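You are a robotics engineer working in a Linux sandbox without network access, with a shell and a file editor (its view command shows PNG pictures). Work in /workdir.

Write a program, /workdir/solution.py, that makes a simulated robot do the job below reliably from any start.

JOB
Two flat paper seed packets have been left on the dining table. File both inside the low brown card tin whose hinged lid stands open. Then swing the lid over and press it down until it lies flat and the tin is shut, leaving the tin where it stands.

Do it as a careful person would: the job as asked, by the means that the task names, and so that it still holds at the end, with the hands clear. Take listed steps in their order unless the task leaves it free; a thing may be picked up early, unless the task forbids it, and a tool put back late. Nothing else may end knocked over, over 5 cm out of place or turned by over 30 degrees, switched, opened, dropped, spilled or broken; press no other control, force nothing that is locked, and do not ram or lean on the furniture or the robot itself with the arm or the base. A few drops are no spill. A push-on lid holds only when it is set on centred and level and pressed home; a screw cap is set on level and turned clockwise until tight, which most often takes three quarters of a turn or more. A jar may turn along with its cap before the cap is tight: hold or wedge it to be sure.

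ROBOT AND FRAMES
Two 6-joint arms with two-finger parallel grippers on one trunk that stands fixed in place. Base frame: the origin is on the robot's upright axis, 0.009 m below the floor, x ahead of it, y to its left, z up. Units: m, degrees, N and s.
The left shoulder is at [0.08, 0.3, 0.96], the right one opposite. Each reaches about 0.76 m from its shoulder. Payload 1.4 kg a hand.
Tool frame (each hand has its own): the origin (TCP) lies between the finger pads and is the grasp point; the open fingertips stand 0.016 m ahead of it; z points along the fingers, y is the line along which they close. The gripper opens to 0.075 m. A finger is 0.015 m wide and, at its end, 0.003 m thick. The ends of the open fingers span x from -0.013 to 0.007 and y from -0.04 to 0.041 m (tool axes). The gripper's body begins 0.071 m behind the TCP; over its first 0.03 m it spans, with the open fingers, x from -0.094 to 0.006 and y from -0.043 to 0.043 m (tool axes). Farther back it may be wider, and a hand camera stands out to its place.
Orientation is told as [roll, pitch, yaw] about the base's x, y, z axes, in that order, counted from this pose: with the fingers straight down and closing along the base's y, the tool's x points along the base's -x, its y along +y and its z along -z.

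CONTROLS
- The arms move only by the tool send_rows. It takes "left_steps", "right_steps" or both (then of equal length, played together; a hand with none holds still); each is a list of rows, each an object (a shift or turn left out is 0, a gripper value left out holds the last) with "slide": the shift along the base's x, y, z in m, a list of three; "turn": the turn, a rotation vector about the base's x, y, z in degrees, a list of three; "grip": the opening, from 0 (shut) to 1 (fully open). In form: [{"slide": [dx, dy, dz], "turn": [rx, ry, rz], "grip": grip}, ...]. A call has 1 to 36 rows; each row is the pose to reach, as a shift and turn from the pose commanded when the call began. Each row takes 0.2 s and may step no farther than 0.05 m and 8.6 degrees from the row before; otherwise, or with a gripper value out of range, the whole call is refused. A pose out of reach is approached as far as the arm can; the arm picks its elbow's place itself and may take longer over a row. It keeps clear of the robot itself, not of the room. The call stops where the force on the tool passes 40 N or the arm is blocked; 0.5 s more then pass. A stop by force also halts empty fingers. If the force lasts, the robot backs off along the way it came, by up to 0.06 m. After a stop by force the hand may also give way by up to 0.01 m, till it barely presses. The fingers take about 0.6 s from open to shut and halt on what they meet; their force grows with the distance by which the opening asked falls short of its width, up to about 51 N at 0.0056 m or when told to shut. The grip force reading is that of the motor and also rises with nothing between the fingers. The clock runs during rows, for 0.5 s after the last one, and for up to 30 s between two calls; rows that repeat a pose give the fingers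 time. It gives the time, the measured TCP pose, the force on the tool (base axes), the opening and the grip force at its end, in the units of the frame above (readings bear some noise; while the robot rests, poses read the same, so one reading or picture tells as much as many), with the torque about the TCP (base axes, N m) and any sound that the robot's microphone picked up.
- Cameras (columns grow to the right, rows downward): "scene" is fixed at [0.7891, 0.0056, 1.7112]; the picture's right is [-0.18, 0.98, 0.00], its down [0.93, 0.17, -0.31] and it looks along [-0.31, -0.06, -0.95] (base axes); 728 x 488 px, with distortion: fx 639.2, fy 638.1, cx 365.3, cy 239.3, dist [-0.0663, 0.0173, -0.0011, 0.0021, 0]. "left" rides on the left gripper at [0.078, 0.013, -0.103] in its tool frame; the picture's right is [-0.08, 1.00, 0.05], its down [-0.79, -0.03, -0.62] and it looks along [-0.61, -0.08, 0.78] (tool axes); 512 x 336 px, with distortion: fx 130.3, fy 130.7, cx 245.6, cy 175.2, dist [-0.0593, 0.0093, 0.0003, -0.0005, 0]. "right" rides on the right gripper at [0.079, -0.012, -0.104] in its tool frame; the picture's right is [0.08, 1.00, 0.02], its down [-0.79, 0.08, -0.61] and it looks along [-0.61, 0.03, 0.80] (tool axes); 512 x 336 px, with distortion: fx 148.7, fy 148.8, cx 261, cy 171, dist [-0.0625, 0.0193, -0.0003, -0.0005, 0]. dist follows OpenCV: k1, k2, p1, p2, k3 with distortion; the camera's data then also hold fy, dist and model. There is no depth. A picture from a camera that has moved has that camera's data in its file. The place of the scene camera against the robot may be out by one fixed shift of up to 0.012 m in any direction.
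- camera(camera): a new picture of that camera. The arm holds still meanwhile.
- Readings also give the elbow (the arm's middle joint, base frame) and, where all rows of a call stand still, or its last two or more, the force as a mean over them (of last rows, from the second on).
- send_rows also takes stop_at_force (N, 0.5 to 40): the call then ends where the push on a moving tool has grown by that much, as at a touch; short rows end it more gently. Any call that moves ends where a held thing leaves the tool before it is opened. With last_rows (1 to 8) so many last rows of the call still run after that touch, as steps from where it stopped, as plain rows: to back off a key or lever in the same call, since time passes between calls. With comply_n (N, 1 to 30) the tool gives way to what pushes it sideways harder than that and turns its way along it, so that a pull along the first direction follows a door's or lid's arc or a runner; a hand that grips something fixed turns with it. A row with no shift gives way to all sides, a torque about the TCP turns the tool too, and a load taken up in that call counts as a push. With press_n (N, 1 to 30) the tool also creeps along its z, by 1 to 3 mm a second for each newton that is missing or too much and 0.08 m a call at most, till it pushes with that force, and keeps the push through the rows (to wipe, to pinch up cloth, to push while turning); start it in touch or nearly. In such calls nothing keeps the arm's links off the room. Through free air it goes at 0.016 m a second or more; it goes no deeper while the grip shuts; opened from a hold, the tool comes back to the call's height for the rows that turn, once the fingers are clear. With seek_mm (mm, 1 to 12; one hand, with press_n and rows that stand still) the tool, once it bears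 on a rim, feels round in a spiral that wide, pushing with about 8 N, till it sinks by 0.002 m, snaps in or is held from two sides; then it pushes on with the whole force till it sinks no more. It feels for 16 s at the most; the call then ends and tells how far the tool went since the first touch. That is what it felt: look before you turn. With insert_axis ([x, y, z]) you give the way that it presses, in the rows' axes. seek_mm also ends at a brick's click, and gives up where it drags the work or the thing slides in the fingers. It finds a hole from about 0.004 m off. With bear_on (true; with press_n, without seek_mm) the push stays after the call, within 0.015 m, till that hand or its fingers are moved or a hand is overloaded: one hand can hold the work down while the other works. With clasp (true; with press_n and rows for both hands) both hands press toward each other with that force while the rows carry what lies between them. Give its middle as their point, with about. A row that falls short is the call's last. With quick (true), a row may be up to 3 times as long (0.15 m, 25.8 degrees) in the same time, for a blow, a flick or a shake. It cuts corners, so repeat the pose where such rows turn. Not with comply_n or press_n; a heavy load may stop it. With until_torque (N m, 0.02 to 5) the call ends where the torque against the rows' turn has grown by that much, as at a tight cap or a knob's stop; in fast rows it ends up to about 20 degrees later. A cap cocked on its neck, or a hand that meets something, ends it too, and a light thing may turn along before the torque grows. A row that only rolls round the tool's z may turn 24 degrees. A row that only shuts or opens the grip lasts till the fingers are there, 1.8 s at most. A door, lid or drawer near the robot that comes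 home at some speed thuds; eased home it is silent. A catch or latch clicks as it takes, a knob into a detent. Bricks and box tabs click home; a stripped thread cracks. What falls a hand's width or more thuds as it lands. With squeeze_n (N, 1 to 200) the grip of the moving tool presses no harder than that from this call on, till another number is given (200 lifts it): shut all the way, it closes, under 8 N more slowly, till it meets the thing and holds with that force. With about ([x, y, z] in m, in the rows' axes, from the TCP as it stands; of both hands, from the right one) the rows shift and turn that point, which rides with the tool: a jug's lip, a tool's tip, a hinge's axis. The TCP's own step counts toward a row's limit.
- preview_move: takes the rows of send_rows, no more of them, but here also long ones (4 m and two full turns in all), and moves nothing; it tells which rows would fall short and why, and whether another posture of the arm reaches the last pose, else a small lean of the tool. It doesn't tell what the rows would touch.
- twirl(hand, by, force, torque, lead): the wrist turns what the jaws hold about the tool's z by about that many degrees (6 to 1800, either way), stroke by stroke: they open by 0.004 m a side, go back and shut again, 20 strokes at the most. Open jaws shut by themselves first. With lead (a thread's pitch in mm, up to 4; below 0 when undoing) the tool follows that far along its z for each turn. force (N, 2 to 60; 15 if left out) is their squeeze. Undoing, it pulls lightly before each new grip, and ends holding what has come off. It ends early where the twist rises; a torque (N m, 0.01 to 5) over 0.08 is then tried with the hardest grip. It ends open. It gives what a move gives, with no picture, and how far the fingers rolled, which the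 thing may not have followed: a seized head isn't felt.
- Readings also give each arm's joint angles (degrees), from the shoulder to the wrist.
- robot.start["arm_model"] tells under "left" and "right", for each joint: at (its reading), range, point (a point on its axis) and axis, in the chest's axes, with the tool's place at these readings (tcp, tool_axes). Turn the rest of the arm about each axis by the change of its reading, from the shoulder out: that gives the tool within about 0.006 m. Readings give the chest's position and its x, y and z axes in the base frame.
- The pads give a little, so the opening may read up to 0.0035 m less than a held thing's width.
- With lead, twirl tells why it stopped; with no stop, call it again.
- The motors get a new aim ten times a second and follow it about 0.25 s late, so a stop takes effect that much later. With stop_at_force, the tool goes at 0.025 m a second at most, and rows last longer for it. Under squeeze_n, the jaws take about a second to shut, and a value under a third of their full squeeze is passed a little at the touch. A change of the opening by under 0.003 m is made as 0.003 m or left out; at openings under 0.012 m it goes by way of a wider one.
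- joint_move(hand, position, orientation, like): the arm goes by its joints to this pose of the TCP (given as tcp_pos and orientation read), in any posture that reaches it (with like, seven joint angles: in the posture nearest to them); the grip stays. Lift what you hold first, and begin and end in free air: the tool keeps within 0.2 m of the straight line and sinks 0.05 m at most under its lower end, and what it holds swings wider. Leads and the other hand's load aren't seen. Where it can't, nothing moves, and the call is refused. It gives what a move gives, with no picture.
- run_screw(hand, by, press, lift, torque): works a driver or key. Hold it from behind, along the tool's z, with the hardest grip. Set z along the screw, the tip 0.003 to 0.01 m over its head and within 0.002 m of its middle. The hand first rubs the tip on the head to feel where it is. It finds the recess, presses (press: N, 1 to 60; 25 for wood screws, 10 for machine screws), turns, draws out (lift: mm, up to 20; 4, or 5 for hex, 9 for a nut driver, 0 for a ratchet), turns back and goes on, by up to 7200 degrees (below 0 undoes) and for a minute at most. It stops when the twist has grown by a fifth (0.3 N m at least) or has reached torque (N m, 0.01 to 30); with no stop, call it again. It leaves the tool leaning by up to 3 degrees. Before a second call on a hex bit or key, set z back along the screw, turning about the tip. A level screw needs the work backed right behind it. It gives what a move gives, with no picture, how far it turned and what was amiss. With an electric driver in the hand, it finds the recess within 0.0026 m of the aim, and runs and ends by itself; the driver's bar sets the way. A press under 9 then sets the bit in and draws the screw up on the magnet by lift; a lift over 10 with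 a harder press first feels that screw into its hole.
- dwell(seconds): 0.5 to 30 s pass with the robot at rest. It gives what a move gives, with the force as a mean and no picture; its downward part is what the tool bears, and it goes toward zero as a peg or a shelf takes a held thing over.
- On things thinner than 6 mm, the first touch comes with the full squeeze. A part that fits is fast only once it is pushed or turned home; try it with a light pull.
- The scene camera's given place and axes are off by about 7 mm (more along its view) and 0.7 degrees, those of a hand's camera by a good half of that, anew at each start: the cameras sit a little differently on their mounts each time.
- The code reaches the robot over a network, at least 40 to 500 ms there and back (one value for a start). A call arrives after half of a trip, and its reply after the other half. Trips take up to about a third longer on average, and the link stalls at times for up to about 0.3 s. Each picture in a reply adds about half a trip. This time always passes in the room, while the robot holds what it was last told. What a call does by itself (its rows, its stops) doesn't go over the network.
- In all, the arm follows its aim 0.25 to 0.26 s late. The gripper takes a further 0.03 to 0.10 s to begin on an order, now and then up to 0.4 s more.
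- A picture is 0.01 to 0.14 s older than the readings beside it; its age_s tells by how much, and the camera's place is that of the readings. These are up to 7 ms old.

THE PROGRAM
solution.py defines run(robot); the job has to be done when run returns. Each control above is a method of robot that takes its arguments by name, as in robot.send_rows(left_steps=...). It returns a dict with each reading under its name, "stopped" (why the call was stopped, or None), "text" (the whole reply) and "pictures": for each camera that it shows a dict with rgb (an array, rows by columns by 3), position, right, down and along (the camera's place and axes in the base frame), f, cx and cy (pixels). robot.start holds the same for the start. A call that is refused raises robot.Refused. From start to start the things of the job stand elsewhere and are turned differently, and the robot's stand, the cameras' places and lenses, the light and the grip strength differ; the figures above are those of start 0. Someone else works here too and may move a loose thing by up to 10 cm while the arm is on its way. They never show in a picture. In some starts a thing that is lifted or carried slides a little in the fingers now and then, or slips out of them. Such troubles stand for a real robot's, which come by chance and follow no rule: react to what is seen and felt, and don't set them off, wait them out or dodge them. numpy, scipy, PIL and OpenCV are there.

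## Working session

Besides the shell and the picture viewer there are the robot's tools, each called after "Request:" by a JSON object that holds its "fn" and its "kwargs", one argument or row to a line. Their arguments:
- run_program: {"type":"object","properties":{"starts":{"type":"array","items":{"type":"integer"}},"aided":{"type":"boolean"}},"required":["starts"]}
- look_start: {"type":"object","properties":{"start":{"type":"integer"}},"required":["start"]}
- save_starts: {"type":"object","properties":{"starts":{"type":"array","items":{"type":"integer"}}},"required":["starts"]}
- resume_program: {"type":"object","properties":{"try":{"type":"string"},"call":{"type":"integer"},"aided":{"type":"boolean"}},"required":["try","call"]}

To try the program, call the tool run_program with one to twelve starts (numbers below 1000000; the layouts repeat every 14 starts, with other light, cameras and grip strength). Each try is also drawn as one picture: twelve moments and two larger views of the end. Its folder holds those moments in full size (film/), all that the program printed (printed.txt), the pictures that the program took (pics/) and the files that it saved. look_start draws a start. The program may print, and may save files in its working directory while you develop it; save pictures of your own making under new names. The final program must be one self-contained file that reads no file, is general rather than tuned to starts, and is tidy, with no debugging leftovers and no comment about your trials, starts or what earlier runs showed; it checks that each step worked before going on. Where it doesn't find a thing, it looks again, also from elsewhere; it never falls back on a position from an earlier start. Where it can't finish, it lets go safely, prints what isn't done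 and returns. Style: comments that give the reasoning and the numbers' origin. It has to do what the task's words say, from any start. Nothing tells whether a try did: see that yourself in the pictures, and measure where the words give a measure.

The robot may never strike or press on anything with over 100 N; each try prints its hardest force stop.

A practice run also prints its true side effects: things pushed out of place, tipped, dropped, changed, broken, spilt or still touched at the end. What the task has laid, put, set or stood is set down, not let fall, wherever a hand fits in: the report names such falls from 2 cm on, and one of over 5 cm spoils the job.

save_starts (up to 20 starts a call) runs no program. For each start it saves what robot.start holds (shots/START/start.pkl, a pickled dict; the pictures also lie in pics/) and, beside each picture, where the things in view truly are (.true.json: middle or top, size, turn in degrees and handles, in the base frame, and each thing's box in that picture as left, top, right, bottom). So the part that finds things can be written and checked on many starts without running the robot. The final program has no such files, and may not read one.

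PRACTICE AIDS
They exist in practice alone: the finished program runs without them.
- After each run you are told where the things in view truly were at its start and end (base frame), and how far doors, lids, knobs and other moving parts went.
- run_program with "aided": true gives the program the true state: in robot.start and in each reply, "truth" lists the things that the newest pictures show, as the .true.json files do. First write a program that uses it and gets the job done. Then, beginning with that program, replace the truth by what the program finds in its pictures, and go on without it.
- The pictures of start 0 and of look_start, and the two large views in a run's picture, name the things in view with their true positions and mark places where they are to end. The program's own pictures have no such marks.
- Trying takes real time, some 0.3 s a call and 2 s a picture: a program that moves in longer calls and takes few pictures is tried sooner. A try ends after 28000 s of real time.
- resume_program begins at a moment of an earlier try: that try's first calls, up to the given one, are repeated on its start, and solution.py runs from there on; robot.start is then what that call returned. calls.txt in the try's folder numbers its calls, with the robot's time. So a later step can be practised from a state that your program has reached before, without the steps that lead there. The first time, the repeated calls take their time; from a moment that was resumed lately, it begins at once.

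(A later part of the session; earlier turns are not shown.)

```bash
cd /workdir && ls && ls parts dev runs && wc -l parts/* && cat parts/p1_geo.py parts/p2_map.py
```

```text
dev
parts
pics
runs
shots
solution.py
start0
tab.py
dev:
a1.py
a2.py
a3.py
a4.py
a5.py
a6.py
base.py
crop.py
e1.py
e2.py
k1.py
kin0.py
last.sh
ld.py
mont.py
spy.py
t_edge.py
t_pk.py
t_tip.py
vis0.py

parts:
p1_geo.py
p2_map.py
p3_packet.py
p5_arm.py

runs:
002_start0
003_start0
003_start13
003_start5
004_start0
004_start13
004_start5
009_start13
009_start5
010_start13
010_start5
  122 parts/p1_geo.py
  161 parts/p2_map.py
   80 parts/p3_packet.py
  169 parts/p5_arm.py
  532 total
"""File two seed packets in the card tin and shut its lid."""

import copy
from dataclasses import dataclass, replace

import cv2
import numpy as np
from scipy.spatial.transform import Rotation

UP = np.array([0.0, 0.0, 1.0])
FINGERS_DOWN = np.diag([-1.0, 1.0, -1.0])

TABLE_Z = 0.75
PACKET_LENGTH, PACKET_WIDTH, PACKET_THICK = 0.078, 0.052, 0.005
FULL_OPENING = 0.075
TIP = np.array([0.0055, 0.0, 0.016])


# ---------------------------------------------------------------- geometry

def turn(vector):
    """The rotation matrix of a rotation vector in degrees."""
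    return Rotation.from_rotvec(np.asarray(vector, float), degrees=True).as_matrix()


def turn_vector(matrix):
    return Rotation.from_matrix(matrix).as_rotvec(degrees=True)


def nearest_rotation(matrix):
    """Readings are rounded, so their axes are made orthonormal again."""
    u, _, vt = np.linalg.svd(np.array(matrix, float))
    return u @ vt


def tool_axes(yaw, lean, roll=0.0):
    """Fingers down, their tips leaning by `lean` toward the heading `yaw`."""
    return turn([0, 0, yaw]) @ turn([roll, 0, 0]) @ turn([0, -lean, 0]) @ FINGERS_DOWN


def heading(yaw):
    return np.array([np.cos(np.radians(yaw)), np.sin(np.radians(yaw)), 0.0])


def bearing(vector):
    return np.degrees(np.arctan2(vector[1], vector[0]))


def wrap(angle, period=360.0):
    return (angle + period / 2) % period - period / 2


def robust_fit(residuals, x, spread, rounds=5):
    """Gauss-Newton with Cauchy weights; residuals are in units of their noise,
    and `spread` is how far each unknown is expected to lie from zero."""
    prior = 1 / np.asarray(spread) ** 2
    for _ in range(rounds):
        r = residuals(x)
        steps = np.diag(np.asarray(spread) * 1e-3)
        jac = np.stack([(residuals(x + s) - r) / s.sum() for s in steps], axis=1)
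        weight = 1 / (1 + r * r)
        x = x - np.linalg.solve(jac.T @ (weight[:, None] * jac) + np.diag(prior),
                                jac.T @ (weight * r) + prior * x)
    return x


# ---------------------------------------------------------------- pictures

def blur(image, sigma):
    return cv2.GaussianBlur(image.astype(np.float32), (0, 0), sigma)


def sample(image, uv):
    """Bilinear lookup at an array of pixel places of any shape."""
    flat = uv.reshape(uv.shape[0], -1, 2).astype(np.float32)
    out = cv2.remap(image, flat, None, cv2.INTER_LINEAR, borderMode=cv2.BORDER_REPLICATE)
    return out.reshape(uv.shape[:-1] + image.shape[2:])


def level_grid(centre, half, pitch, yaw=0.0):
    """A level square of points; its rows advance along `yaw`, its columns to the left."""
    steps = np.arange(-round(half / pitch), round(half / pitch) + 1) * pitch
    return (np.asarray(centre) + steps[:, None, None] * heading(yaw)
            + steps[None, :, None] * heading(yaw + 90))


class View:
    """A picture with its camera. Colours are kept as logarithms, so that exposure
    and colour cast drop out of all differences."""

    def __init__(self, picture):
        self.log = np.log(np.asarray(picture["rgb"], np.float32) + 8)
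        self.position = np.array(picture["position"], float)
        self.axes = nearest_rotation([picture[k] for k in ("right", "down", "along")]).T
        self.focal = np.array([picture["f"], picture.get("fy", picture["f"])])
        self.middle = np.array([picture["cx"], picture["cy"]])
        self.distortion = np.array(picture.get("dist", np.zeros(5)), float)

    def moved(self, shift, rotation=(0, 0, 0)):
        other = copy.copy(self)
        other.position = self.position + shift
        other.axes = turn(rotation) @ self.axes
        return other

    def project(self, points):
        local = (points - self.position) @ self.axes
        depth = np.maximum(local[..., 2], 1e-3)
        x, y = local[..., 0] / depth, local[..., 1] / depth
        k1, k2, p1, p2, k3 = self.distortion
        r2 = np.minimum(x * x + y * y, 8.0)  # the lens model ends outside the picture
        gain = 1 + r2 * (k1 + r2 * (k2 + r2 * k3))
        gain += 2 * np.clip(p1 * y + p2 * x, -0.02, 0.02)
        return np.stack([x * gain + p2 * r2, y * gain + p1 * r2], -1) * self.focal + self.middle

    def shows(self, uv):
        return np.all((uv > 1) & (uv < np.array(self.log.shape[1::-1]) - 2), axis=-1)

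    def colours(self, points):
        """The log colours at these points, and whether each is in the picture."""
        uv = self.project(points)
        return sample(self.log, uv), self.shows(uv)


# ---------------------------------------------------------------- the table as a map

GRAIN_PITCH = 0.00125  # a little finer than a pixel of the scene camera


def wood_grain(colours, shown, mostly_wood):
    """The fine pattern of the bare table top in a rectified picture, and where that is."""
    red, green, blue = np.moveaxis(blur(colours, 1), -1, 0)
    grey = colours.mean(axis=2)
    tone = np.dstack([red - blue, red - green, (red + green + blue) / 3])
    sure = shown & mostly_wood & (grey > np.log(70))  # brighter than the black fingers
    if not sure.any():
        return np.zeros_like(grey), np.zeros_like(grey)
    wood = shown & np.all(np.abs(tone - np.median(tone[sure], axis=0)) < [0.22, 0.11, 0.45], -1)
    wood &= np.abs(blur(grey, 1) - blur(grey, 3)) < 0.09  # outlines are bolder than grain
    wood = cv2.erode(wood.astype(np.float32), np.ones((7, 7)))

    def local_mean(image, sigma):
        return blur(image * wood, sigma) / (blur(wood, sigma) + 1e-6)

    grain = (local_mean(grey, 1) - local_mean(grey, 4)) * wood
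    grain /= np.sqrt(local_mean(grain ** 2, 10) + 0.004 ** 2)
    return np.clip(grain, -2.5, 2.5).astype(np.float32), wood


class TableMap:
    """The wood grain as the scene camera sees it. Matching a hand camera's picture to it
    tells where that camera truly is among the things that the scene camera found."""

    def __init__(self, scene):
        self.grid = level_grid([0.55, 0, TABLE_Z], 0.8, GRAIN_PITCH)
        self.grain = np.zeros(self.grid.shape[:2], np.float32)
        self.wood = np.zeros_like(self.grain)
        self.add(scene)

    def add(self, scene):
        """Fill in what earlier pictures did not show."""
        ahead = (np.abs(self.grid[..., 0] - 0.58) < 0.12) & (np.abs(self.grid[..., 1]) < 0.25)
        grain, wood = wood_grain(*scene.colours(self.grid), ahead)
        self.grain = np.where(self.wood > 0, self.grain, grain)
        self.wood = np.maximum(self.wood, wood)

    def matches(self, view, centre, search):
        """Patches of grain: where the view puts them, where the map has them, and a
        weight matrix, as a patch is pinned better across the grain than along it."""
        half, k = 160, 20 if search > 10 else 14
        corner = np.round((centre - self.grid[0, 0])[:2] / GRAIN_PITCH).astype(int) - half
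        i0, j0 = np.clip(corner, search, len(self.grid) - 2 * half - search - 1)
        grid = self.grid[i0:i0 + 2 * half, j0:j0 + 2 * half]
        colours, shown = view.colours(grid)
        # Grain seen at less than 27 degrees over the table is smeared.
        shown &= np.linalg.norm(grid - view.position, axis=2) < 2.2 * (view.position[2] - TABLE_Z)
        grain, wood = wood_grain(colours, shown, self.wood[i0:i0 + 2 * half, j0:j0 + 2 * half] > 0)

        def around(i, j, n):
            return np.s_[i - n:i + n + 1, j - n:j + n + 1]

        found = []
        for i in range(k, 2 * half - k, 12):
            for j in range(k, 2 * half - k, 12):
                if (wood[around(i, j, k)].mean() < 0.5
                        or self.wood[around(i + i0, j + j0, k)].mean() < 0.3):
                    continue
                fit = cv2.matchTemplate(self.grain[around(i + i0, j + j0, k + search)],
                                        grain[around(i, j, k)], cv2.TM_CCORR_NORMED)
                _, top, _, (b, a) = cv2.minMaxLoc(fit)
                if top < 0.35 or min(a, b) < 1 or max(a, b) >= 2 * search:
                    continue
                e = fit[around(a, b, 1)].astype(float)
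                mixed = (e[0, 2] + e[2, 0] - e[2, 2] - e[0, 0]) / 4
                sharpness = np.array([[2 * top - e[2, 1] - e[0, 1], mixed],
                                      [mixed, 2 * top - e[1, 2] - e[1, 0]]])
                if np.linalg.det(sharpness) < 1e-9:
                    continue
                rest = np.linalg.solve(2 * sharpness, [e[2, 1] - e[0, 1], e[1, 2] - e[1, 0]])
                shift = (np.array([a, b]) - search + rest) * GRAIN_PITCH
                weight = top * np.linalg.cholesky(sharpness / np.trace(sharpness)).T
                found.append((grid[i, j], grid[i, j, :2] + shift, weight))
        return found

    def register(self, view, centre):
        """The view with its camera at its true place, or None if the grain doesn't match."""
        x = np.zeros(6)
        for search in (36, 6, 3):  # pixels; the first covers all the stated camera errors
            now = view.moved(x[:3], x[3:])
            found = self.matches(now, centre, search)
            if len(found) < 10:
                return None
            seen, mapped, weight = map(np.array, zip(*found))
            if search > 10:
                _, agree = cv2.estimateAffine2D(seen[:, :2] * 1000, mapped * 1000,
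                                                ransacReprojThreshold=4.0)
                seen, mapped, weight = (a[agree.ravel() > 0] for a in (seen, mapped, weight))
            rays = (seen - now.position) @ now.axes

            def misses(x):
                trial = view.moved(x[:3], x[3:])
                d = rays @ trial.axes.T
                hit = trial.position + d * (TABLE_Z - trial.position[2]) / d[:, 2:]
                return np.einsum("nij,nj->ni", weight, hit[:, :2] - mapped).ravel() / 0.0004

            x = robust_fit(misses, x, [0.02] * 3 + [3.0] * 3, rounds=8)
        good = np.linalg.norm(misses(x).reshape(-1, 2), axis=1) < 1.5
        self.dbg = (int(good.sum()), len(good))
        if good.sum() < 12 or good.mean() < 0.7 or np.linalg.norm(x[3:]) > 12:
            return None
        return view.moved(x[:3], x[3:])


@dataclass
class Edge:
    """The table's edge that faces the robot."""
    yaw: float       # of the direction that leads from it onto the table
    distance: float  # from the robot's axis
    ends: tuple      # how far it runs to the right (negative) and to the left

    def point(self, along, inward=0.0):
        return ((self.distance + inward) * heading(self.yaw) + along * heading(self.yaw + 90)
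                + TABLE_Z * UP)

    def inward(self, points):
        return points @ heading(self.yaw) - self.distance

    def along(self, points):
        return points @ heading(self.yaw + 90)


def find_edge(scene, table):
    """The longest straight step from the darker floor up to the table's wood."""
    def steps(yaw, distances, places, gap):
        points = (distances[:, None, None] * heading(yaw) + TABLE_Z * UP
                  + places[None, :, None] * heading(yaw + 90))
        near, far = (scene.colours(points + s * heading(yaw))[0].mean(axis=2) for s in (-gap, gap))
        cells = (points + 0.016 * heading(yaw) - table.grid[0, 0])[..., 1::-1] / GRAIN_PITCH
        return np.exp(far) - np.exp(near), far - near, sample(table.wood, cells)

    distances, places = np.arange(0.15, 0.55, 0.003), np.arange(-0.8, 0.8, 0.008)
    lines = []
    for yaw in range(-60, 61):
        _, ratio, wood = steps(yaw, distances, places, 0.006)
        length = (np.clip(ratio, -0.3, 0.3) * wood).sum(axis=1)
        lines.append((length.max(), yaw, distances[length.argmax()]))
    _, yaw, distance = max(lines)

    offsets = np.arange(-0.012, 0.0121, 0.0005)
    rise, ratio, wood = steps(yaw, distance + offsets, places, 0.0015)
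    seen = (ratio.max(axis=0) > 0.12) & (wood[len(offsets) // 2] > 0.5)
    places, offsets = places[seen], offsets[rise.argmax(axis=0)][seen]
    if len(places) < 25:
        return None
    line = np.zeros(2)
    for noise in (0.003, 0.001):
        line = robust_fit(lambda x: (x[0] + x[1] * places - offsets) / noise, line, [0.01, 0.05])
    places = places[np.abs(line[0] + line[1] * places - offsets) < 0.002]
    # Lone hits are chairs and floorboards that happen to cross the line.
    places = places[(np.abs(places - places[:, None]) < 0.05).sum(axis=1) >= 6]
    if len(places) < 25:
        return None
    return Edge(yaw - np.degrees(line[1]), distance + line[0], (places.min(), places.max()))
```

```bash
cd /workdir && cat parts/p3_packet.py parts/p5_arm.py
```

```text
# ---------------------------------------------------------------- finding the packets

@dataclass
class Packet:
    centre: np.ndarray  # of its upper face
    yaw: float          # of its length, from the title band to the plain end
    score: float


def packet_patterns(pitch):
    """Three patterns for a packet whose rows run from its title band to its plain end:
    the brightness of its print, its outline, and paper against the ground round it."""
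    fine = 4
    rows, cols = (2 * round((side / 2 + 0.005) / pitch) + 1
                  for side in (PACKET_LENGTH, PACKET_WIDTH))
    a, b = np.meshgrid(*[((np.arange(n * fine) + 0.5) / fine - n / 2) * pitch * 1000
                         for n in (rows, cols)], indexing="ij")
    left, b = b > 0, np.abs(b)
    end, side = np.abs(a) - PACKET_LENGTH * 500, b - PACKET_WIDTH * 500
    # In mm from the middle: a 17 mm dark band with a light title, a picture, a line of text.
    ink = np.ones_like(a)
    ink[a < -22] = 0.0
    ink[(np.abs(a + 30.5) < 3.5) & (b < 22)] = 0.45
    ink[np.hypot((a - 3) / 15, b / 20) < 1] = 0.6
    ink[(np.abs(a - 32) < 2) & (b < 20)] = 0.75
    paper = (end < 0) & (side < 0)
    ends = (np.abs(end) < 1.5) & (side < -2)
    sides = (np.abs(side) < 1.5) & (end < -2)
    edges = [ends & (a < 0), ends & (a > 0), sides & left, sides & ~left]
    return [cv2.resize(p.astype(np.float32), (cols, rows), interpolation=cv2.INTER_AREA)
            for p in (ink, paper, *edges)]


def packet_scores(colours, patterns, pitch):
    """How well a packet fits at each place of a rectified picture, 1 at best."""
    ink, paper, *edges = patterns
    rim, band = round(0.0065 / pitch), round(0.025 / pitch)
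    brightness, ink = (blur(p, 0.0015 / pitch) for p in (np.exp(colours.mean(axis=2)), ink))
    # Any dark border resembles the band, so the part below the band is also judged alone.
    printed = sum(cv2.matchTemplate(brightness[part], ink[part], cv2.TM_CCOEFF_NORMED)
                  for part in (np.s_[rim:-rim, rim:-rim], np.s_[band:-rim, rim:-rim])) / 2
    along, across = ((g * g).sum(axis=2) for g in np.gradient(blur(colours, 0.7), axis=(0, 1)))
    direction = (along - across) / (along + across + (20 * pitch) ** 2)
    outlined = [cv2.matchTemplate(direction, sign * edge / edge.sum(), cv2.TM_CCORR)
                for sign, edge in zip((1, 1, -1, -1), edges)]
    outlined = np.sort(outlined, axis=0)[:3].mean(axis=0)
    # Wood and tin are both warmer in colour than paper or green ink.
    coolness = colours[..., 2] - colours[..., 0]
    paler = cv2.matchTemplate(coolness, paper, cv2.TM_CCOEFF_NORMED)
    return 0.5 * printed + 0.3 * outlined + 0.2 * paler


def best_packet(view, centre, reach, yaws, pitch):
    patterns = packet_patterns(pitch)
    found = []
    for yaw in yaws:
        grid = level_grid(centre, reach + 0.047, pitch, yaw)
        trim = (patterns[0].shape[0] - patterns[0].shape[1]) // 2
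        grid = grid[:, trim:-trim]
        colours, shown = view.colours(grid)
        scores = packet_scores(colours, patterns, pitch)
        di, dj = (n // 2 for n in patterns[0].shape)
        scores *= shown[di:-di, dj:-dj]
        peaks = (scores == cv2.dilate(scores, np.ones((9, 9)))) & (scores > 0.3)
        found += [Packet(grid[i + di, j + dj], yaw, float(scores[i, j]))
                  for i, j in np.argwhere(peaks)]
    return sorted(found, key=lambda p: -p.score)


def find_packets(view, centre, reach, yaws=range(0, 360, 8), least=0.58):
    rough = []
    for p in best_packet(view, centre, reach, yaws, 0.0025):
        if len(rough) < 6 and all(np.linalg.norm(p.centre - q.centre) > 0.03 for q in rough):
            rough.append(p)
    fine = []
    for p in rough:
        fine += best_packet(view, p.centre, 0.005, p.yaw + np.arange(-6, 7), 0.00075)[:1]
    return sorted((p for p in fine if p.score > least), key=lambda p: -p.score)


# ---------------------------------------------------------------- an arm

JOINTS = [0, 1, 3, 4, 5, 6]  # the third of the seven readings is fixed at zero
JOINT_STIFFNESS = np.array([80, 80, 80, 10, 10, 10])
FRICTION_LAG = np.array([0.2, 0.8, 0.5, 0.45, 0.3, 0.25])


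class Chain:
    """The kinematics of one arm, for many poses at once."""

    def __init__(self, start, side):
        model, chest = start["arm_model"][side], np.array(start["chest position"])
        self.rest = np.array(model["at"])[JOINTS]
        self.low, self.high = np.array(model["range"])[JOINTS].T
        self.points = np.array(model["point"])[JOINTS] + chest
        self.axes = np.array(model["axis"])[JOINTS]
        self.axes /= np.linalg.norm(self.axes, axis=1, keepdims=True)
        self.tcp = np.array(model["tcp"]) + chest
        self.tool = nearest_rotation(model["tool_axes"]).T

    def forward(self, joints):
        """TCP, tool axes, and each joint's point and axis, for rows of joint angles."""
        rot, shift = np.tile(np.eye(3), (len(joints), 1, 1)), np.zeros((len(joints), 3))
        points, axes = [], []
        for angle, axis, point in zip((joints - self.rest).T, self.axes, self.points):
            points.append(rot @ point + shift)
            axes.append(rot @ axis)
            rot = rot @ turn(angle[:, None] * axis)
            shift = points[-1] - rot @ point
        return rot @ self.tcp + shift, rot @ self.tool, np.stack(points, 1), np.stack(axes, 1)

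    def inverse(self, tcps, tools, seed):
        """Joint angles for rows of poses, and the degrees left to the nearest joint's end
        (negative where a pose is out of reach)."""
        joints = np.broadcast_to(seed, (len(tcps), 6)).astype(float)
        for _ in range(30):
            tcp, tool, points, axes = self.forward(joints)
            miss = np.hstack([tcps - tcp, np.radians(turn_vector(tools @ tool.swapaxes(1, 2)))])
            if np.abs(miss).max() < 1e-5:
                break
            jac = np.concatenate([np.cross(axes, tcp[:, None] - points), axes], axis=2)
            step = np.degrees(np.linalg.solve(jac @ jac.swapaxes(1, 2) + 1e-5 * np.eye(6),
                                              jac @ miss[..., None])[..., 0])
            joints += step / np.maximum(1, np.abs(step).max(axis=1, keepdims=True) / 25)
            joints = np.clip(joints, self.low - 3, self.high + 3)
        room = np.minimum(joints - self.low, self.high - joints).min(axis=1)
        return joints, np.where(np.abs(miss).max(axis=1) < 3e-4, room, -90.0)


class Arm:
    def __init__(self, robot, side, table):
        self.robot, self.side, self.table = robot, side, table
        self.chain = Chain(robot.start, side)
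        self.note(robot.start)
        self.command = self.read_tcp, self.read_tool
        self.lags = np.array([-FRICTION_LAG, FRICTION_LAG])
        self.shift, self.twist = np.zeros(3), np.eye(3)
        self.mount_errors = []

    def note(self, reply):
        self.reply = reply
        self.read_tcp = np.array(reply[self.side + "_tcp_pos"])
        angles = reply[self.side + "_orientation"]
        self.read_tool = Rotation.from_euler("xyz", angles, degrees=True).as_matrix() @ FINGERS_DOWN
        self.opening = reply[self.side + "_gripper_width"]
        self.joints = np.array(reply[self.side + "_joint angles"])[JOINTS]
        self.joints = self.joints_for(self.read_tcp, self.read_tool)

    def joints_for(self, tcp, tool):
        return self.chain.inverse(tcp[None], tool[None], self.joints)[0][0]

    @property
    def tool(self):
        return self.twist @ self.read_tool

    @property
    def tip(self):
        return self.read_tcp + self.shift + self.tool @ TIP

    def send(self, tcps, tools, opening=None, **options):
        for first in range(0, len(tcps), 36):
            poses = list(zip(tcps, tools))[first:first + 36]
            rows = [{"slide": (tcp - self.command[0]).tolist(),
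                     "turn": turn_vector(tool @ self.command[1].T).tolist()} for tcp, tool in poses]
            if opening is not None:
                rows[0]["grip"] = float(np.clip(opening / FULL_OPENING, 0, 1))
            self.note(self.robot.send_rows(**{self.side + "_steps": rows}, **options))
            if self.reply["stopped"]:
                self.command = self.read_tcp, self.read_tool
                return False
            self.command = poses[-1]
        return True

    def grip(self, opening, **options):
        return self.send([self.command[0]], [self.command[1]], opening, **options)

    def follow(self, tips, tools, push=None, **options):
        tcps = tips - tools @ TIP - self.shift
        joints, room = self.chain.inverse(tcps, self.twist.T @ tools, self.joints)
        if room.min() < 0:
            raise RuntimeError("out of reach")
        lag = np.clip(self.joints_for(*self.command) - self.joints, *self.lags)
        aims = []
        for step, joint in zip(np.diff(joints, axis=0, prepend=self.joints[None]), joints):
            lag = np.clip(lag + 8 * step, *self.lags)
            aims.append(joint + lag)
        if push is not None:
            _, _, points, axes = self.chain.forward(joints)
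            levers = np.cross(axes, (tips - self.shift)[:, None] - points)
            aims += np.degrees(levers @ push / JOINT_STIFFNESS)
        done = self.send(*self.chain.forward(np.array(aims))[:2], **options)
        if done and push is None:
            surprise = np.clip(joints[-1] - self.joints, -0.6, 0.6)
            driven = lag == self.lags
            self.lags += surprise * (0.8 * driven + 0.5 * driven[::-1])
            self.lags[1] = np.maximum(self.lags[1], self.lags[0] + 0.1)
        return done

    def move(self, tip, tool=None, step=0.02, **options):
        way, rotation = tip - self.tip, turn_vector((self.tool if tool is None else tool) @ self.tool.T)
        count = int(np.ceil(1.5 * max(np.linalg.norm(way) / step, np.linalg.norm(rotation) / 6.5))) + 1
        share = np.arange(1, count + 1)[:, None] / count
        share = share * share * (3 - 2 * share)
        return self.follow(self.tip + share * way, turn(share * rotation) @ self.tool, **options)

    def see_fingertips(self, view):
        camera = self.read_tool.T @ (view.position - self.read_tcp)
        seen = []
        for side in (-1, 1):
            tip = TIP + [0, side * 0.0391, 0]
            across = np.cross(tip - camera, [0.25, 0, 1])
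            along = np.cross(across, tip - camera)
            steps = np.linspace(-0.016, 0.016, 129)
            grid = (tip + steps[:, None, None] * along / np.linalg.norm(along)
                    + steps[None, :, None] * across / np.linalg.norm(across))
            light = np.exp(view.colours(self.read_tcp + grid @ self.read_tool.T)[0]).max(axis=2)
            finger, ground = np.percentile(light, [1, 50])
            count, labels = cv2.connectedComponents(np.uint8(light < (finger + ground) / 2))
            dark = np.argwhere(labels > 0)
            if count != 2 or ground < 2 * finger or not labels[0].any() or labels[-8:].any():
                return
            end = dark[:, 0].max()
            point = dark[dark[:, 0] > end - 5, 1]
            if np.ptp(point) > 28:
                return
            seen.append((tip, grid[end, round(point.mean())] - camera))
        squash = [np.eye(3) - np.outer(ray, ray) / (ray @ ray) for _, ray in seen]
        error = np.linalg.solve(sum(squash) + 0.01 * np.eye(3),
                                sum(s @ (tip - camera) for s, (tip, _) in zip(squash, seen)))
        if np.linalg.norm(error) < 0.015:
            self.mount_errors.append(error)

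    def look(self):
        view = View(self.robot.camera(camera=self.side)["pictures"][self.side])
        if self.opening > FULL_OPENING - 0.0005:
            self.see_fingertips(view)
        if self.mount_errors:
            view = view.moved(self.read_tool @ np.median(self.mount_errors, axis=0))
        lever = view.position - self.read_tcp
        guess = view.moved(self.shift + self.twist @ lever - lever, turn_vector(self.twist))
        true = self.table.register(guess, (guess.position + self.tip) / 2)
        self.located = true is not None
        if true is None:
            return guess
        self.twist = true.axes @ view.axes.T
        self.shift = true.position - self.twist @ lever - self.read_tcp
        return true
```

```bash
cd /workdir && cat dev/ld.py dev/spy.py dev/e2.py dev/last.sh dev/crop.py dev/mont.py dev/k1.py
```

```text
import sys,pickle,json,glob,time,types
sys.path.insert(0,'/workdir/dev')
from mont import mont
_m=types.ModuleType('sol');sys.modules['sol']=_m
for _f in sorted(glob.glob('/workdir/parts/p*.py')): exec(compile(open(_f).read(),_f,'exec'),_m.__dict__)
from sol import *
import sol
np.set_printoptions(precision=3,suppress=True,linewidth=200)
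def shot(st):
    d=pickle.load(open(f'/workdir/shots/{st}/start.pkl','rb'))
    return d,{x['name']:x for x in json.load(open(f'/workdir/shots/{st}/pics/000_scene.true.json'))['things']}
def bgr(lg): return np.clip(np.exp(lg)-8,0,255).astype(np.uint8)[...,::-1].copy()
PK=('packet of broad bean seed','packet of runner seed')

import pickle, builtins
_OUT=open('out.txt','w')
def say(*a): builtins.print(*a,file=_OUT,flush=True)
np.set_printoptions(precision=1,suppress=True,linewidth=200)
class Spy:
    def __init__(s,r): s.r=r;s.start=r.start;s.Refused=r.Refused;s.log=[('start',{},r.start)];s.T={};s._t(r.start)
    def _t(s,o):
        for x in o.get('truth',[]): s.T[x['name']]=x
    def __getattr__(s,n):
        def f(**k):
            o=getattr(s.r,n)(**k);s.log.append((n,k,o));s._t(o);return o
        return f
    def dump(s): pickle.dump(s.log,open('log.pkl','wb'))
def pinfo(P,z0): return (P['centre'][:2],round((P['centre'][2]-z0)*1000),[round((c[2]-z0)*1000) for c in P.get('corners',[])],round((P.get('top_z',z0)-z0)*1000))
def run(robot):
    s=Spy(robot)
    try: main(s)
    finally: s.dump()
def main(robot):
    N='packet of runner seed';z0=robot.T['recipes tin']['foot_top_z'][0]
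    scene=View(robot.start['pictures']['scene']);M=TableMap(scene);a=Arm(robot,'right',M);E=find_edge(scene,M)
    P=min(find_packets(scene,[0.5,-0.2,TABLE_Z+0.005],0.2),key=lambda p:p.centre[1])
    def st(tag):
        R=a.tool;o=a.reply
        say(tag,'tip in %.1f al %.1f z %.1f roll %.1f'%(E.inward(a.tip)*1000,E.along(a.tip)*1000,(a.tip[2]-TABLE_Z)*1000,np.degrees(np.arcsin(R[2,1]))),a.located,'w',o['right_gripper_width'],o['right_gripper_force'],'Fz',o['right_force'][2],'rel',(np.array(robot.T[N]['centre'])-a.read_tcp)@a.read_tool*1000,pinfo(robot.T[N],z0),(o['stopped'] or '')[:42],len(robot.log)-1)
    yaw=wrap(P.yaw,180)*0.5;dyaw=wrap(E.yaw-P.yaw,180);R=tool_axes(yaw,10)
    for h in (0.06,0.025,0.015):
        a.move(np.r_[P.centre[:2],TABLE_Z+h],R)
        v=a.look();P=find_packets(v,P.centre,0.12)[0]
    a.grip(0.03);dyaw=wrap(E.yaw-P.yaw,180)
    c=P.centre+0.008*heading(E.yaw-dyaw)
    a.move(c+0.007*UP,R);a.look();st('hover')
    F=-1.5*UP
    a.move(c-0.001*UP,R,step=0.003,push=F);a.look();st('press')
    R=tool_axes(yaw+dyaw,5)
    for inw in (0.04,0.022):
        a.move(E.point(E.along(c),inw)+0.004*UP,R,step=0.008,push=F);a.look();st('drag')
    a.move(a.tip,push=F);st('relax')
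    a.move(a.tip+0.04*UP,step=0.008);a.grip(0.075);P=find_packets(a.look(),a.tip*[1,1,0]+0.755*UP,0.1,least=0.4)[0];st('up');say(P,E.inward(P.centre),E.yaw)
    def pinch(h,th,s): return tool_axes(h,90-th)@turn([0,0,90*s])
    R=[r for r in (pinch(E.yaw+70,25,1),pinch(E.yaw+70,25,-1)) if r[0,0]>0][0]
    g=E.point(E.along(P.centre)+0.005,-0.009)+0.003*UP
    a.move(a.tip+0.06*UP);a.move(g+0.09*UP+0.07*heading(E.yaw),R);a.look();st('pre');robot.camera(camera='scene')
    a.grip(0.03)
    b=g-0.05*heading(E.yaw+60)
    a.move(b+0.03*UP,R);a.move(b,R);a.look();st('back')
    a.move(g,R,step=0.008);a.look();st('in');robot.camera(camera='scene')
    a.grip(0,squeeze_n=5);a.look();st('grip')
    a.move(g+0.03*UP,R,step=0.008);a.move(g+0.07*UP+0.05*heading(E.yaw),R);a.look();st('lift');robot.camera(camera='scene')
    a.note(robot.dwell(seconds=10));st('dwell')
    R=turn(25*heading(E.yaw+160))@R;g=a.tip
    a.move(g,R);a.look();st('steep')
    a.note(robot.dwell(seconds=10));st('dwell')
    for h in (0.04,0.025,0.015):
        g[2]=TABLE_Z+h;a.move(g,R,step=0.008);a.look();st('lower')
    a.grip(0.02);a.look();st('open')
    a.move(g-0.04*R[:,2],R,step=0.008);a.look();st('out')
    a.move(a.tip+0.08*UP,R,opening=0.075);a.look();st('out');robot.camera(camera='scene')
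#!/bin/bash
# out.txt of the newest run_program call
n=$(ls /workdir/runs | sort | tail -1 | cut -d_ -f1)
for d in /workdir/runs/${n}_*; do echo "== $d"; cat $d/out.txt; done
from ld import *
def crops(run,idx,half=0.06,n=300):
    L=pickle.load(open(f'/workdir/runs/{run}/log.pkl','rb'));out=[]
    for i in idx:
        while L[i][0]!='camera' or L[i][1]['camera']=='scene': i+=1
        s=L[i][1]['camera'];v=View(L[i][2]['pictures'][s]);j=i
        while s+'_tcp_pos' not in L[j][2]: j-=1
        o=L[j][2];R=Rotation.from_euler('xyz',o[s+'_orientation'],degrees=True).as_matrix()@FINGERS_DOWN
        uv=v.project(np.array(o[s+'_tcp_pos'])+R@TIP);k=int(2*half/0.14*v.focal[0])
        im=cv2.resize(cv2.getRectSubPix(bgr(v.log),(k,k),tuple(uv)),(n,n),interpolation=cv2.INTER_CUBIC)
        cv2.putText(im,f"{i} t{o['time']} w{o[s+'_gripper_width']*1000:.0f}",(4,16),0,0.5,(255,0,0),1);out.append(im)
    return out
if __name__=='__main__':
    ims=[]
    for a in sys.argv[2:]:
        r,i=a.split(':');ims+=crops(r,map(int,i.split(',')))
    mont(ims,'/workdir/pics/z.png',int(sys.argv[1]),300)
import cv2,numpy as np,sys,glob,os
def mont(files,out,cols=3,w=512):
    ims=[]
    for f in files:
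        im=cv2.imread(f) if isinstance(f,str) else f
        im=cv2.resize(im,(w,int(w*im.shape[0]/im.shape[1])),interpolation=cv2.INTER_AREA if im.shape[1]>w else cv2.INTER_CUBIC)
        if isinstance(f,str): cv2.putText(im,os.path.basename(f)[:-4],(5,18),0,0.55,(0,255,0),2)
        ims.append(im)
    h=max(i.shape[0] for i in ims)
    ims=[np.pad(i,((0,h-i.shape[0]),(0,0),(0,0))) for i in ims]
    while len(ims)%cols: ims.append(np.zeros_like(ims[0]))
    cv2.imwrite(out,np.vstack([np.hstack(ims[i:i+cols]) for i in range(0,len(ims),cols)]))
if __name__=='__main__': mont(sys.argv[3:],'/workdir/pics/z.png',int(sys.argv[1]),int(sys.argv[2]))
from ld import *
d,T=shot(13);C=Chain(d,'right')
def pinch(h,th,s): return tool_axes(h,90-th)@turn([0,0,90*s])
H=np.arange(-120,121,10)
print(' '*22+''.join('%-3d'%h if h%30==0 else '' for h in H))
for xe in (0.29,0.36):
  for th in (15,30,45):
    for y in (-0.3,-0.2,-0.1,0,0.1):
        R=np.array([pinch(h,th,1) for h in H]);p=np.array([xe,y,0.755])-R@TIP
        q,room=C.inverse(p,R,np.array([20,40,130,0,90,0.]))
        w=C.forward(q)[2][:,3]
        print('x%.2f th%d y%5.2f     '%(xe,th,y)+''.join('.' if r<3 else str(int(np.clip(a[0]*100/5,0,9))) for r,a in zip(room,w)))
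```

```bash
cd /workdir && python dev/mont.py 3 600 shots/0/pics/000_scene.png shots/1/pics/000_scene.png shots/2/pics/000_scene.png shots/3/pics/000_scene.png shots/4/pics/000_scene.png shots/5/pics/000_scene.png && cp pics/z.png pics/z1.png && python dev/mont.py 3 600 shots/6/pics/000_scene.png shots/7/pics/000_scene.png shots/8/pics/000_scene.png shots/9/pics/000_scene.png shots/10/pics/000_scene.png shots/11/pics/000_scene.png shots/12/pics/000_scene.png shots/13/pics/000_scene.png && cp pics/z.png pics/z2.png; python - <<'E'
import pickle,json
d=pickle.load(open('/workdir/shots/0/start.pkl','rb'))
print(json.dumps(d['arm_model'],default=str))
print(json.dumps(json.load(open('/workdir/shots/0/pics/000_scene.true.json'))))
E
```

```text
{"left": {"at": [0.24, 26.72, 0.0, 93.21, 59.87, 89.8, -0.23], "range": [[-148.0, 173.0], [-88.0, 118.0], [0.0, 0.0], [2.0, 175.0], [-88.0, 88.0], [2.0, 178.0], [-118.0, 118.0]], "point": [[0.06, 0.3, -0.0409], [0.08, 0.2999, 0.0], [0.08, 0.2999, 0.0], [0.1987, 0.2994, 0.2358], [0.4409, 0.2984, 0.1656], [0.4807, 0.2982, 0.0917], [0.4413, 0.2983, 0.0563]], "axis": [[0.0, 0.0, -1.0], [0.0042, 1.0, 0.0], [0.0, 0.0, 0.0], [0.0042, 1.0, 0.0], [0.0042, 1.0, 0.0], [1.0, -0.0042, 0.0035], [-0.0035, 0.0036, 1.0]], "slides": [false, false, false, false, false, false, false], "tcp": [0.3978, 0.2982, -0.0749], "tool_axes": [[-1.0, 0.0081, -0.0036], [0.0081, 1.0, -0.0036], [0.0035, -0.0036, -1.0]]}, "right": {"at": [-0.32, 26.73, 0.0, 93.5, 60.1, 90.36, -0.24], "range": [[-148.0, 173.0], [-88.0, 118.0], [0.0, 0.0], [2.0, 175.0], [-88.0, 88.0], [2.0, 178.0], [-118.0, 118.0]], "point": [[0.06, -0.3, -0.0409], [0.08, -0.3001, 0.0], [0.08, -0.3001, 0.0], [0.1988, -0.3008, 0.2358], [0.4406, -0.3021, 0.1643], [0.4797, -0.3023, 0.09], [0.44, -0.3023, 0.055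]], "axis": [[0.0, 0.0, 1.0], [0.0056, 1.0, 0.0], [0.0, 0.0, 0.0], [0.0056, 1.0, 0.0], [0.0056, 1.0, 0.0], [-1.0, 0.0056, 0.0059], [-0.0059, -0.0063, -1.0]], "slides": [false, false, false, false, false, false, false], "tcp": [0.3952, -0.3031, -0.0758], "tool_axes": [[-1.0, 0.0014, 0.0059], [0.0013, 1.0, -0.0063], [-0.0059, -0.0063, -1.0]]}}
{"time_s": 0.0, "things": [{"name": "packet of broad bean seed", "centre": [0.575, 0.177, 0.761], "size": [0.052, 0.078, 0.005], "yaw": 174.0, "tilt": 0, "foot_top_z": [0.759, 0.764], "box": [472, 295, 530, 341]}, {"name": "recipes tin", "centre": [0.646, -0.005, 0.786], "size": [0.171, 0.118, 0.053], "yaw": 15.0, "tilt": 0, "foot_top_z": [0.759, 0.812], "box": [329, 277, 423, 406]}, {"name": "packet of runner seed", "centre": [0.593, -0.255, 0.761], "size": [0.052, 0.078, 0.005], "yaw": -101.0, "tilt": 0, "foot_top_z": [0.759, 0.764], "box": [193, 255, 244, 312]}, {"name": "recipes tin lid", "centre": [0.628, 0.064, 0.879], "handles": [[0.626, 0.075, 0.941]], "moves": "turns", "axis": [-0.97, -0.25, 0.0], "pivot": [0.631, 0.054, 0.814], "now": 97.4, "shut_open": [0.0, 105.0], "box": [411, 250, 450, 397]}, {"name": "tea plate", "centre": [0.81, 0.232, 0.774], "size": [0.184, 0.175, 0.02], "yaw": -175.0, "tilt": 0, "foot_top_z": [0.764, 0.784], "box": [459, 417, 593, 496]}, {"name": "place mat", "centre": [0.81, 0.232, 0.761], "size": [0.27, 0.21, 0.005], "yaw": -175.0, "tilt": 0, "foot_top_z": [0.759, 0.764], "box": [447, 381, 599, 496]}, {"name": "sugar lump", "centre": [0.797, -0.15, 0.779], "size": [0.017, 0.017, 0.014], "yaw": -42.0, "tilt": 0, "foot_top_z": [0.772, 0.786], "box": [247, 421, 264, 438]}]}
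```

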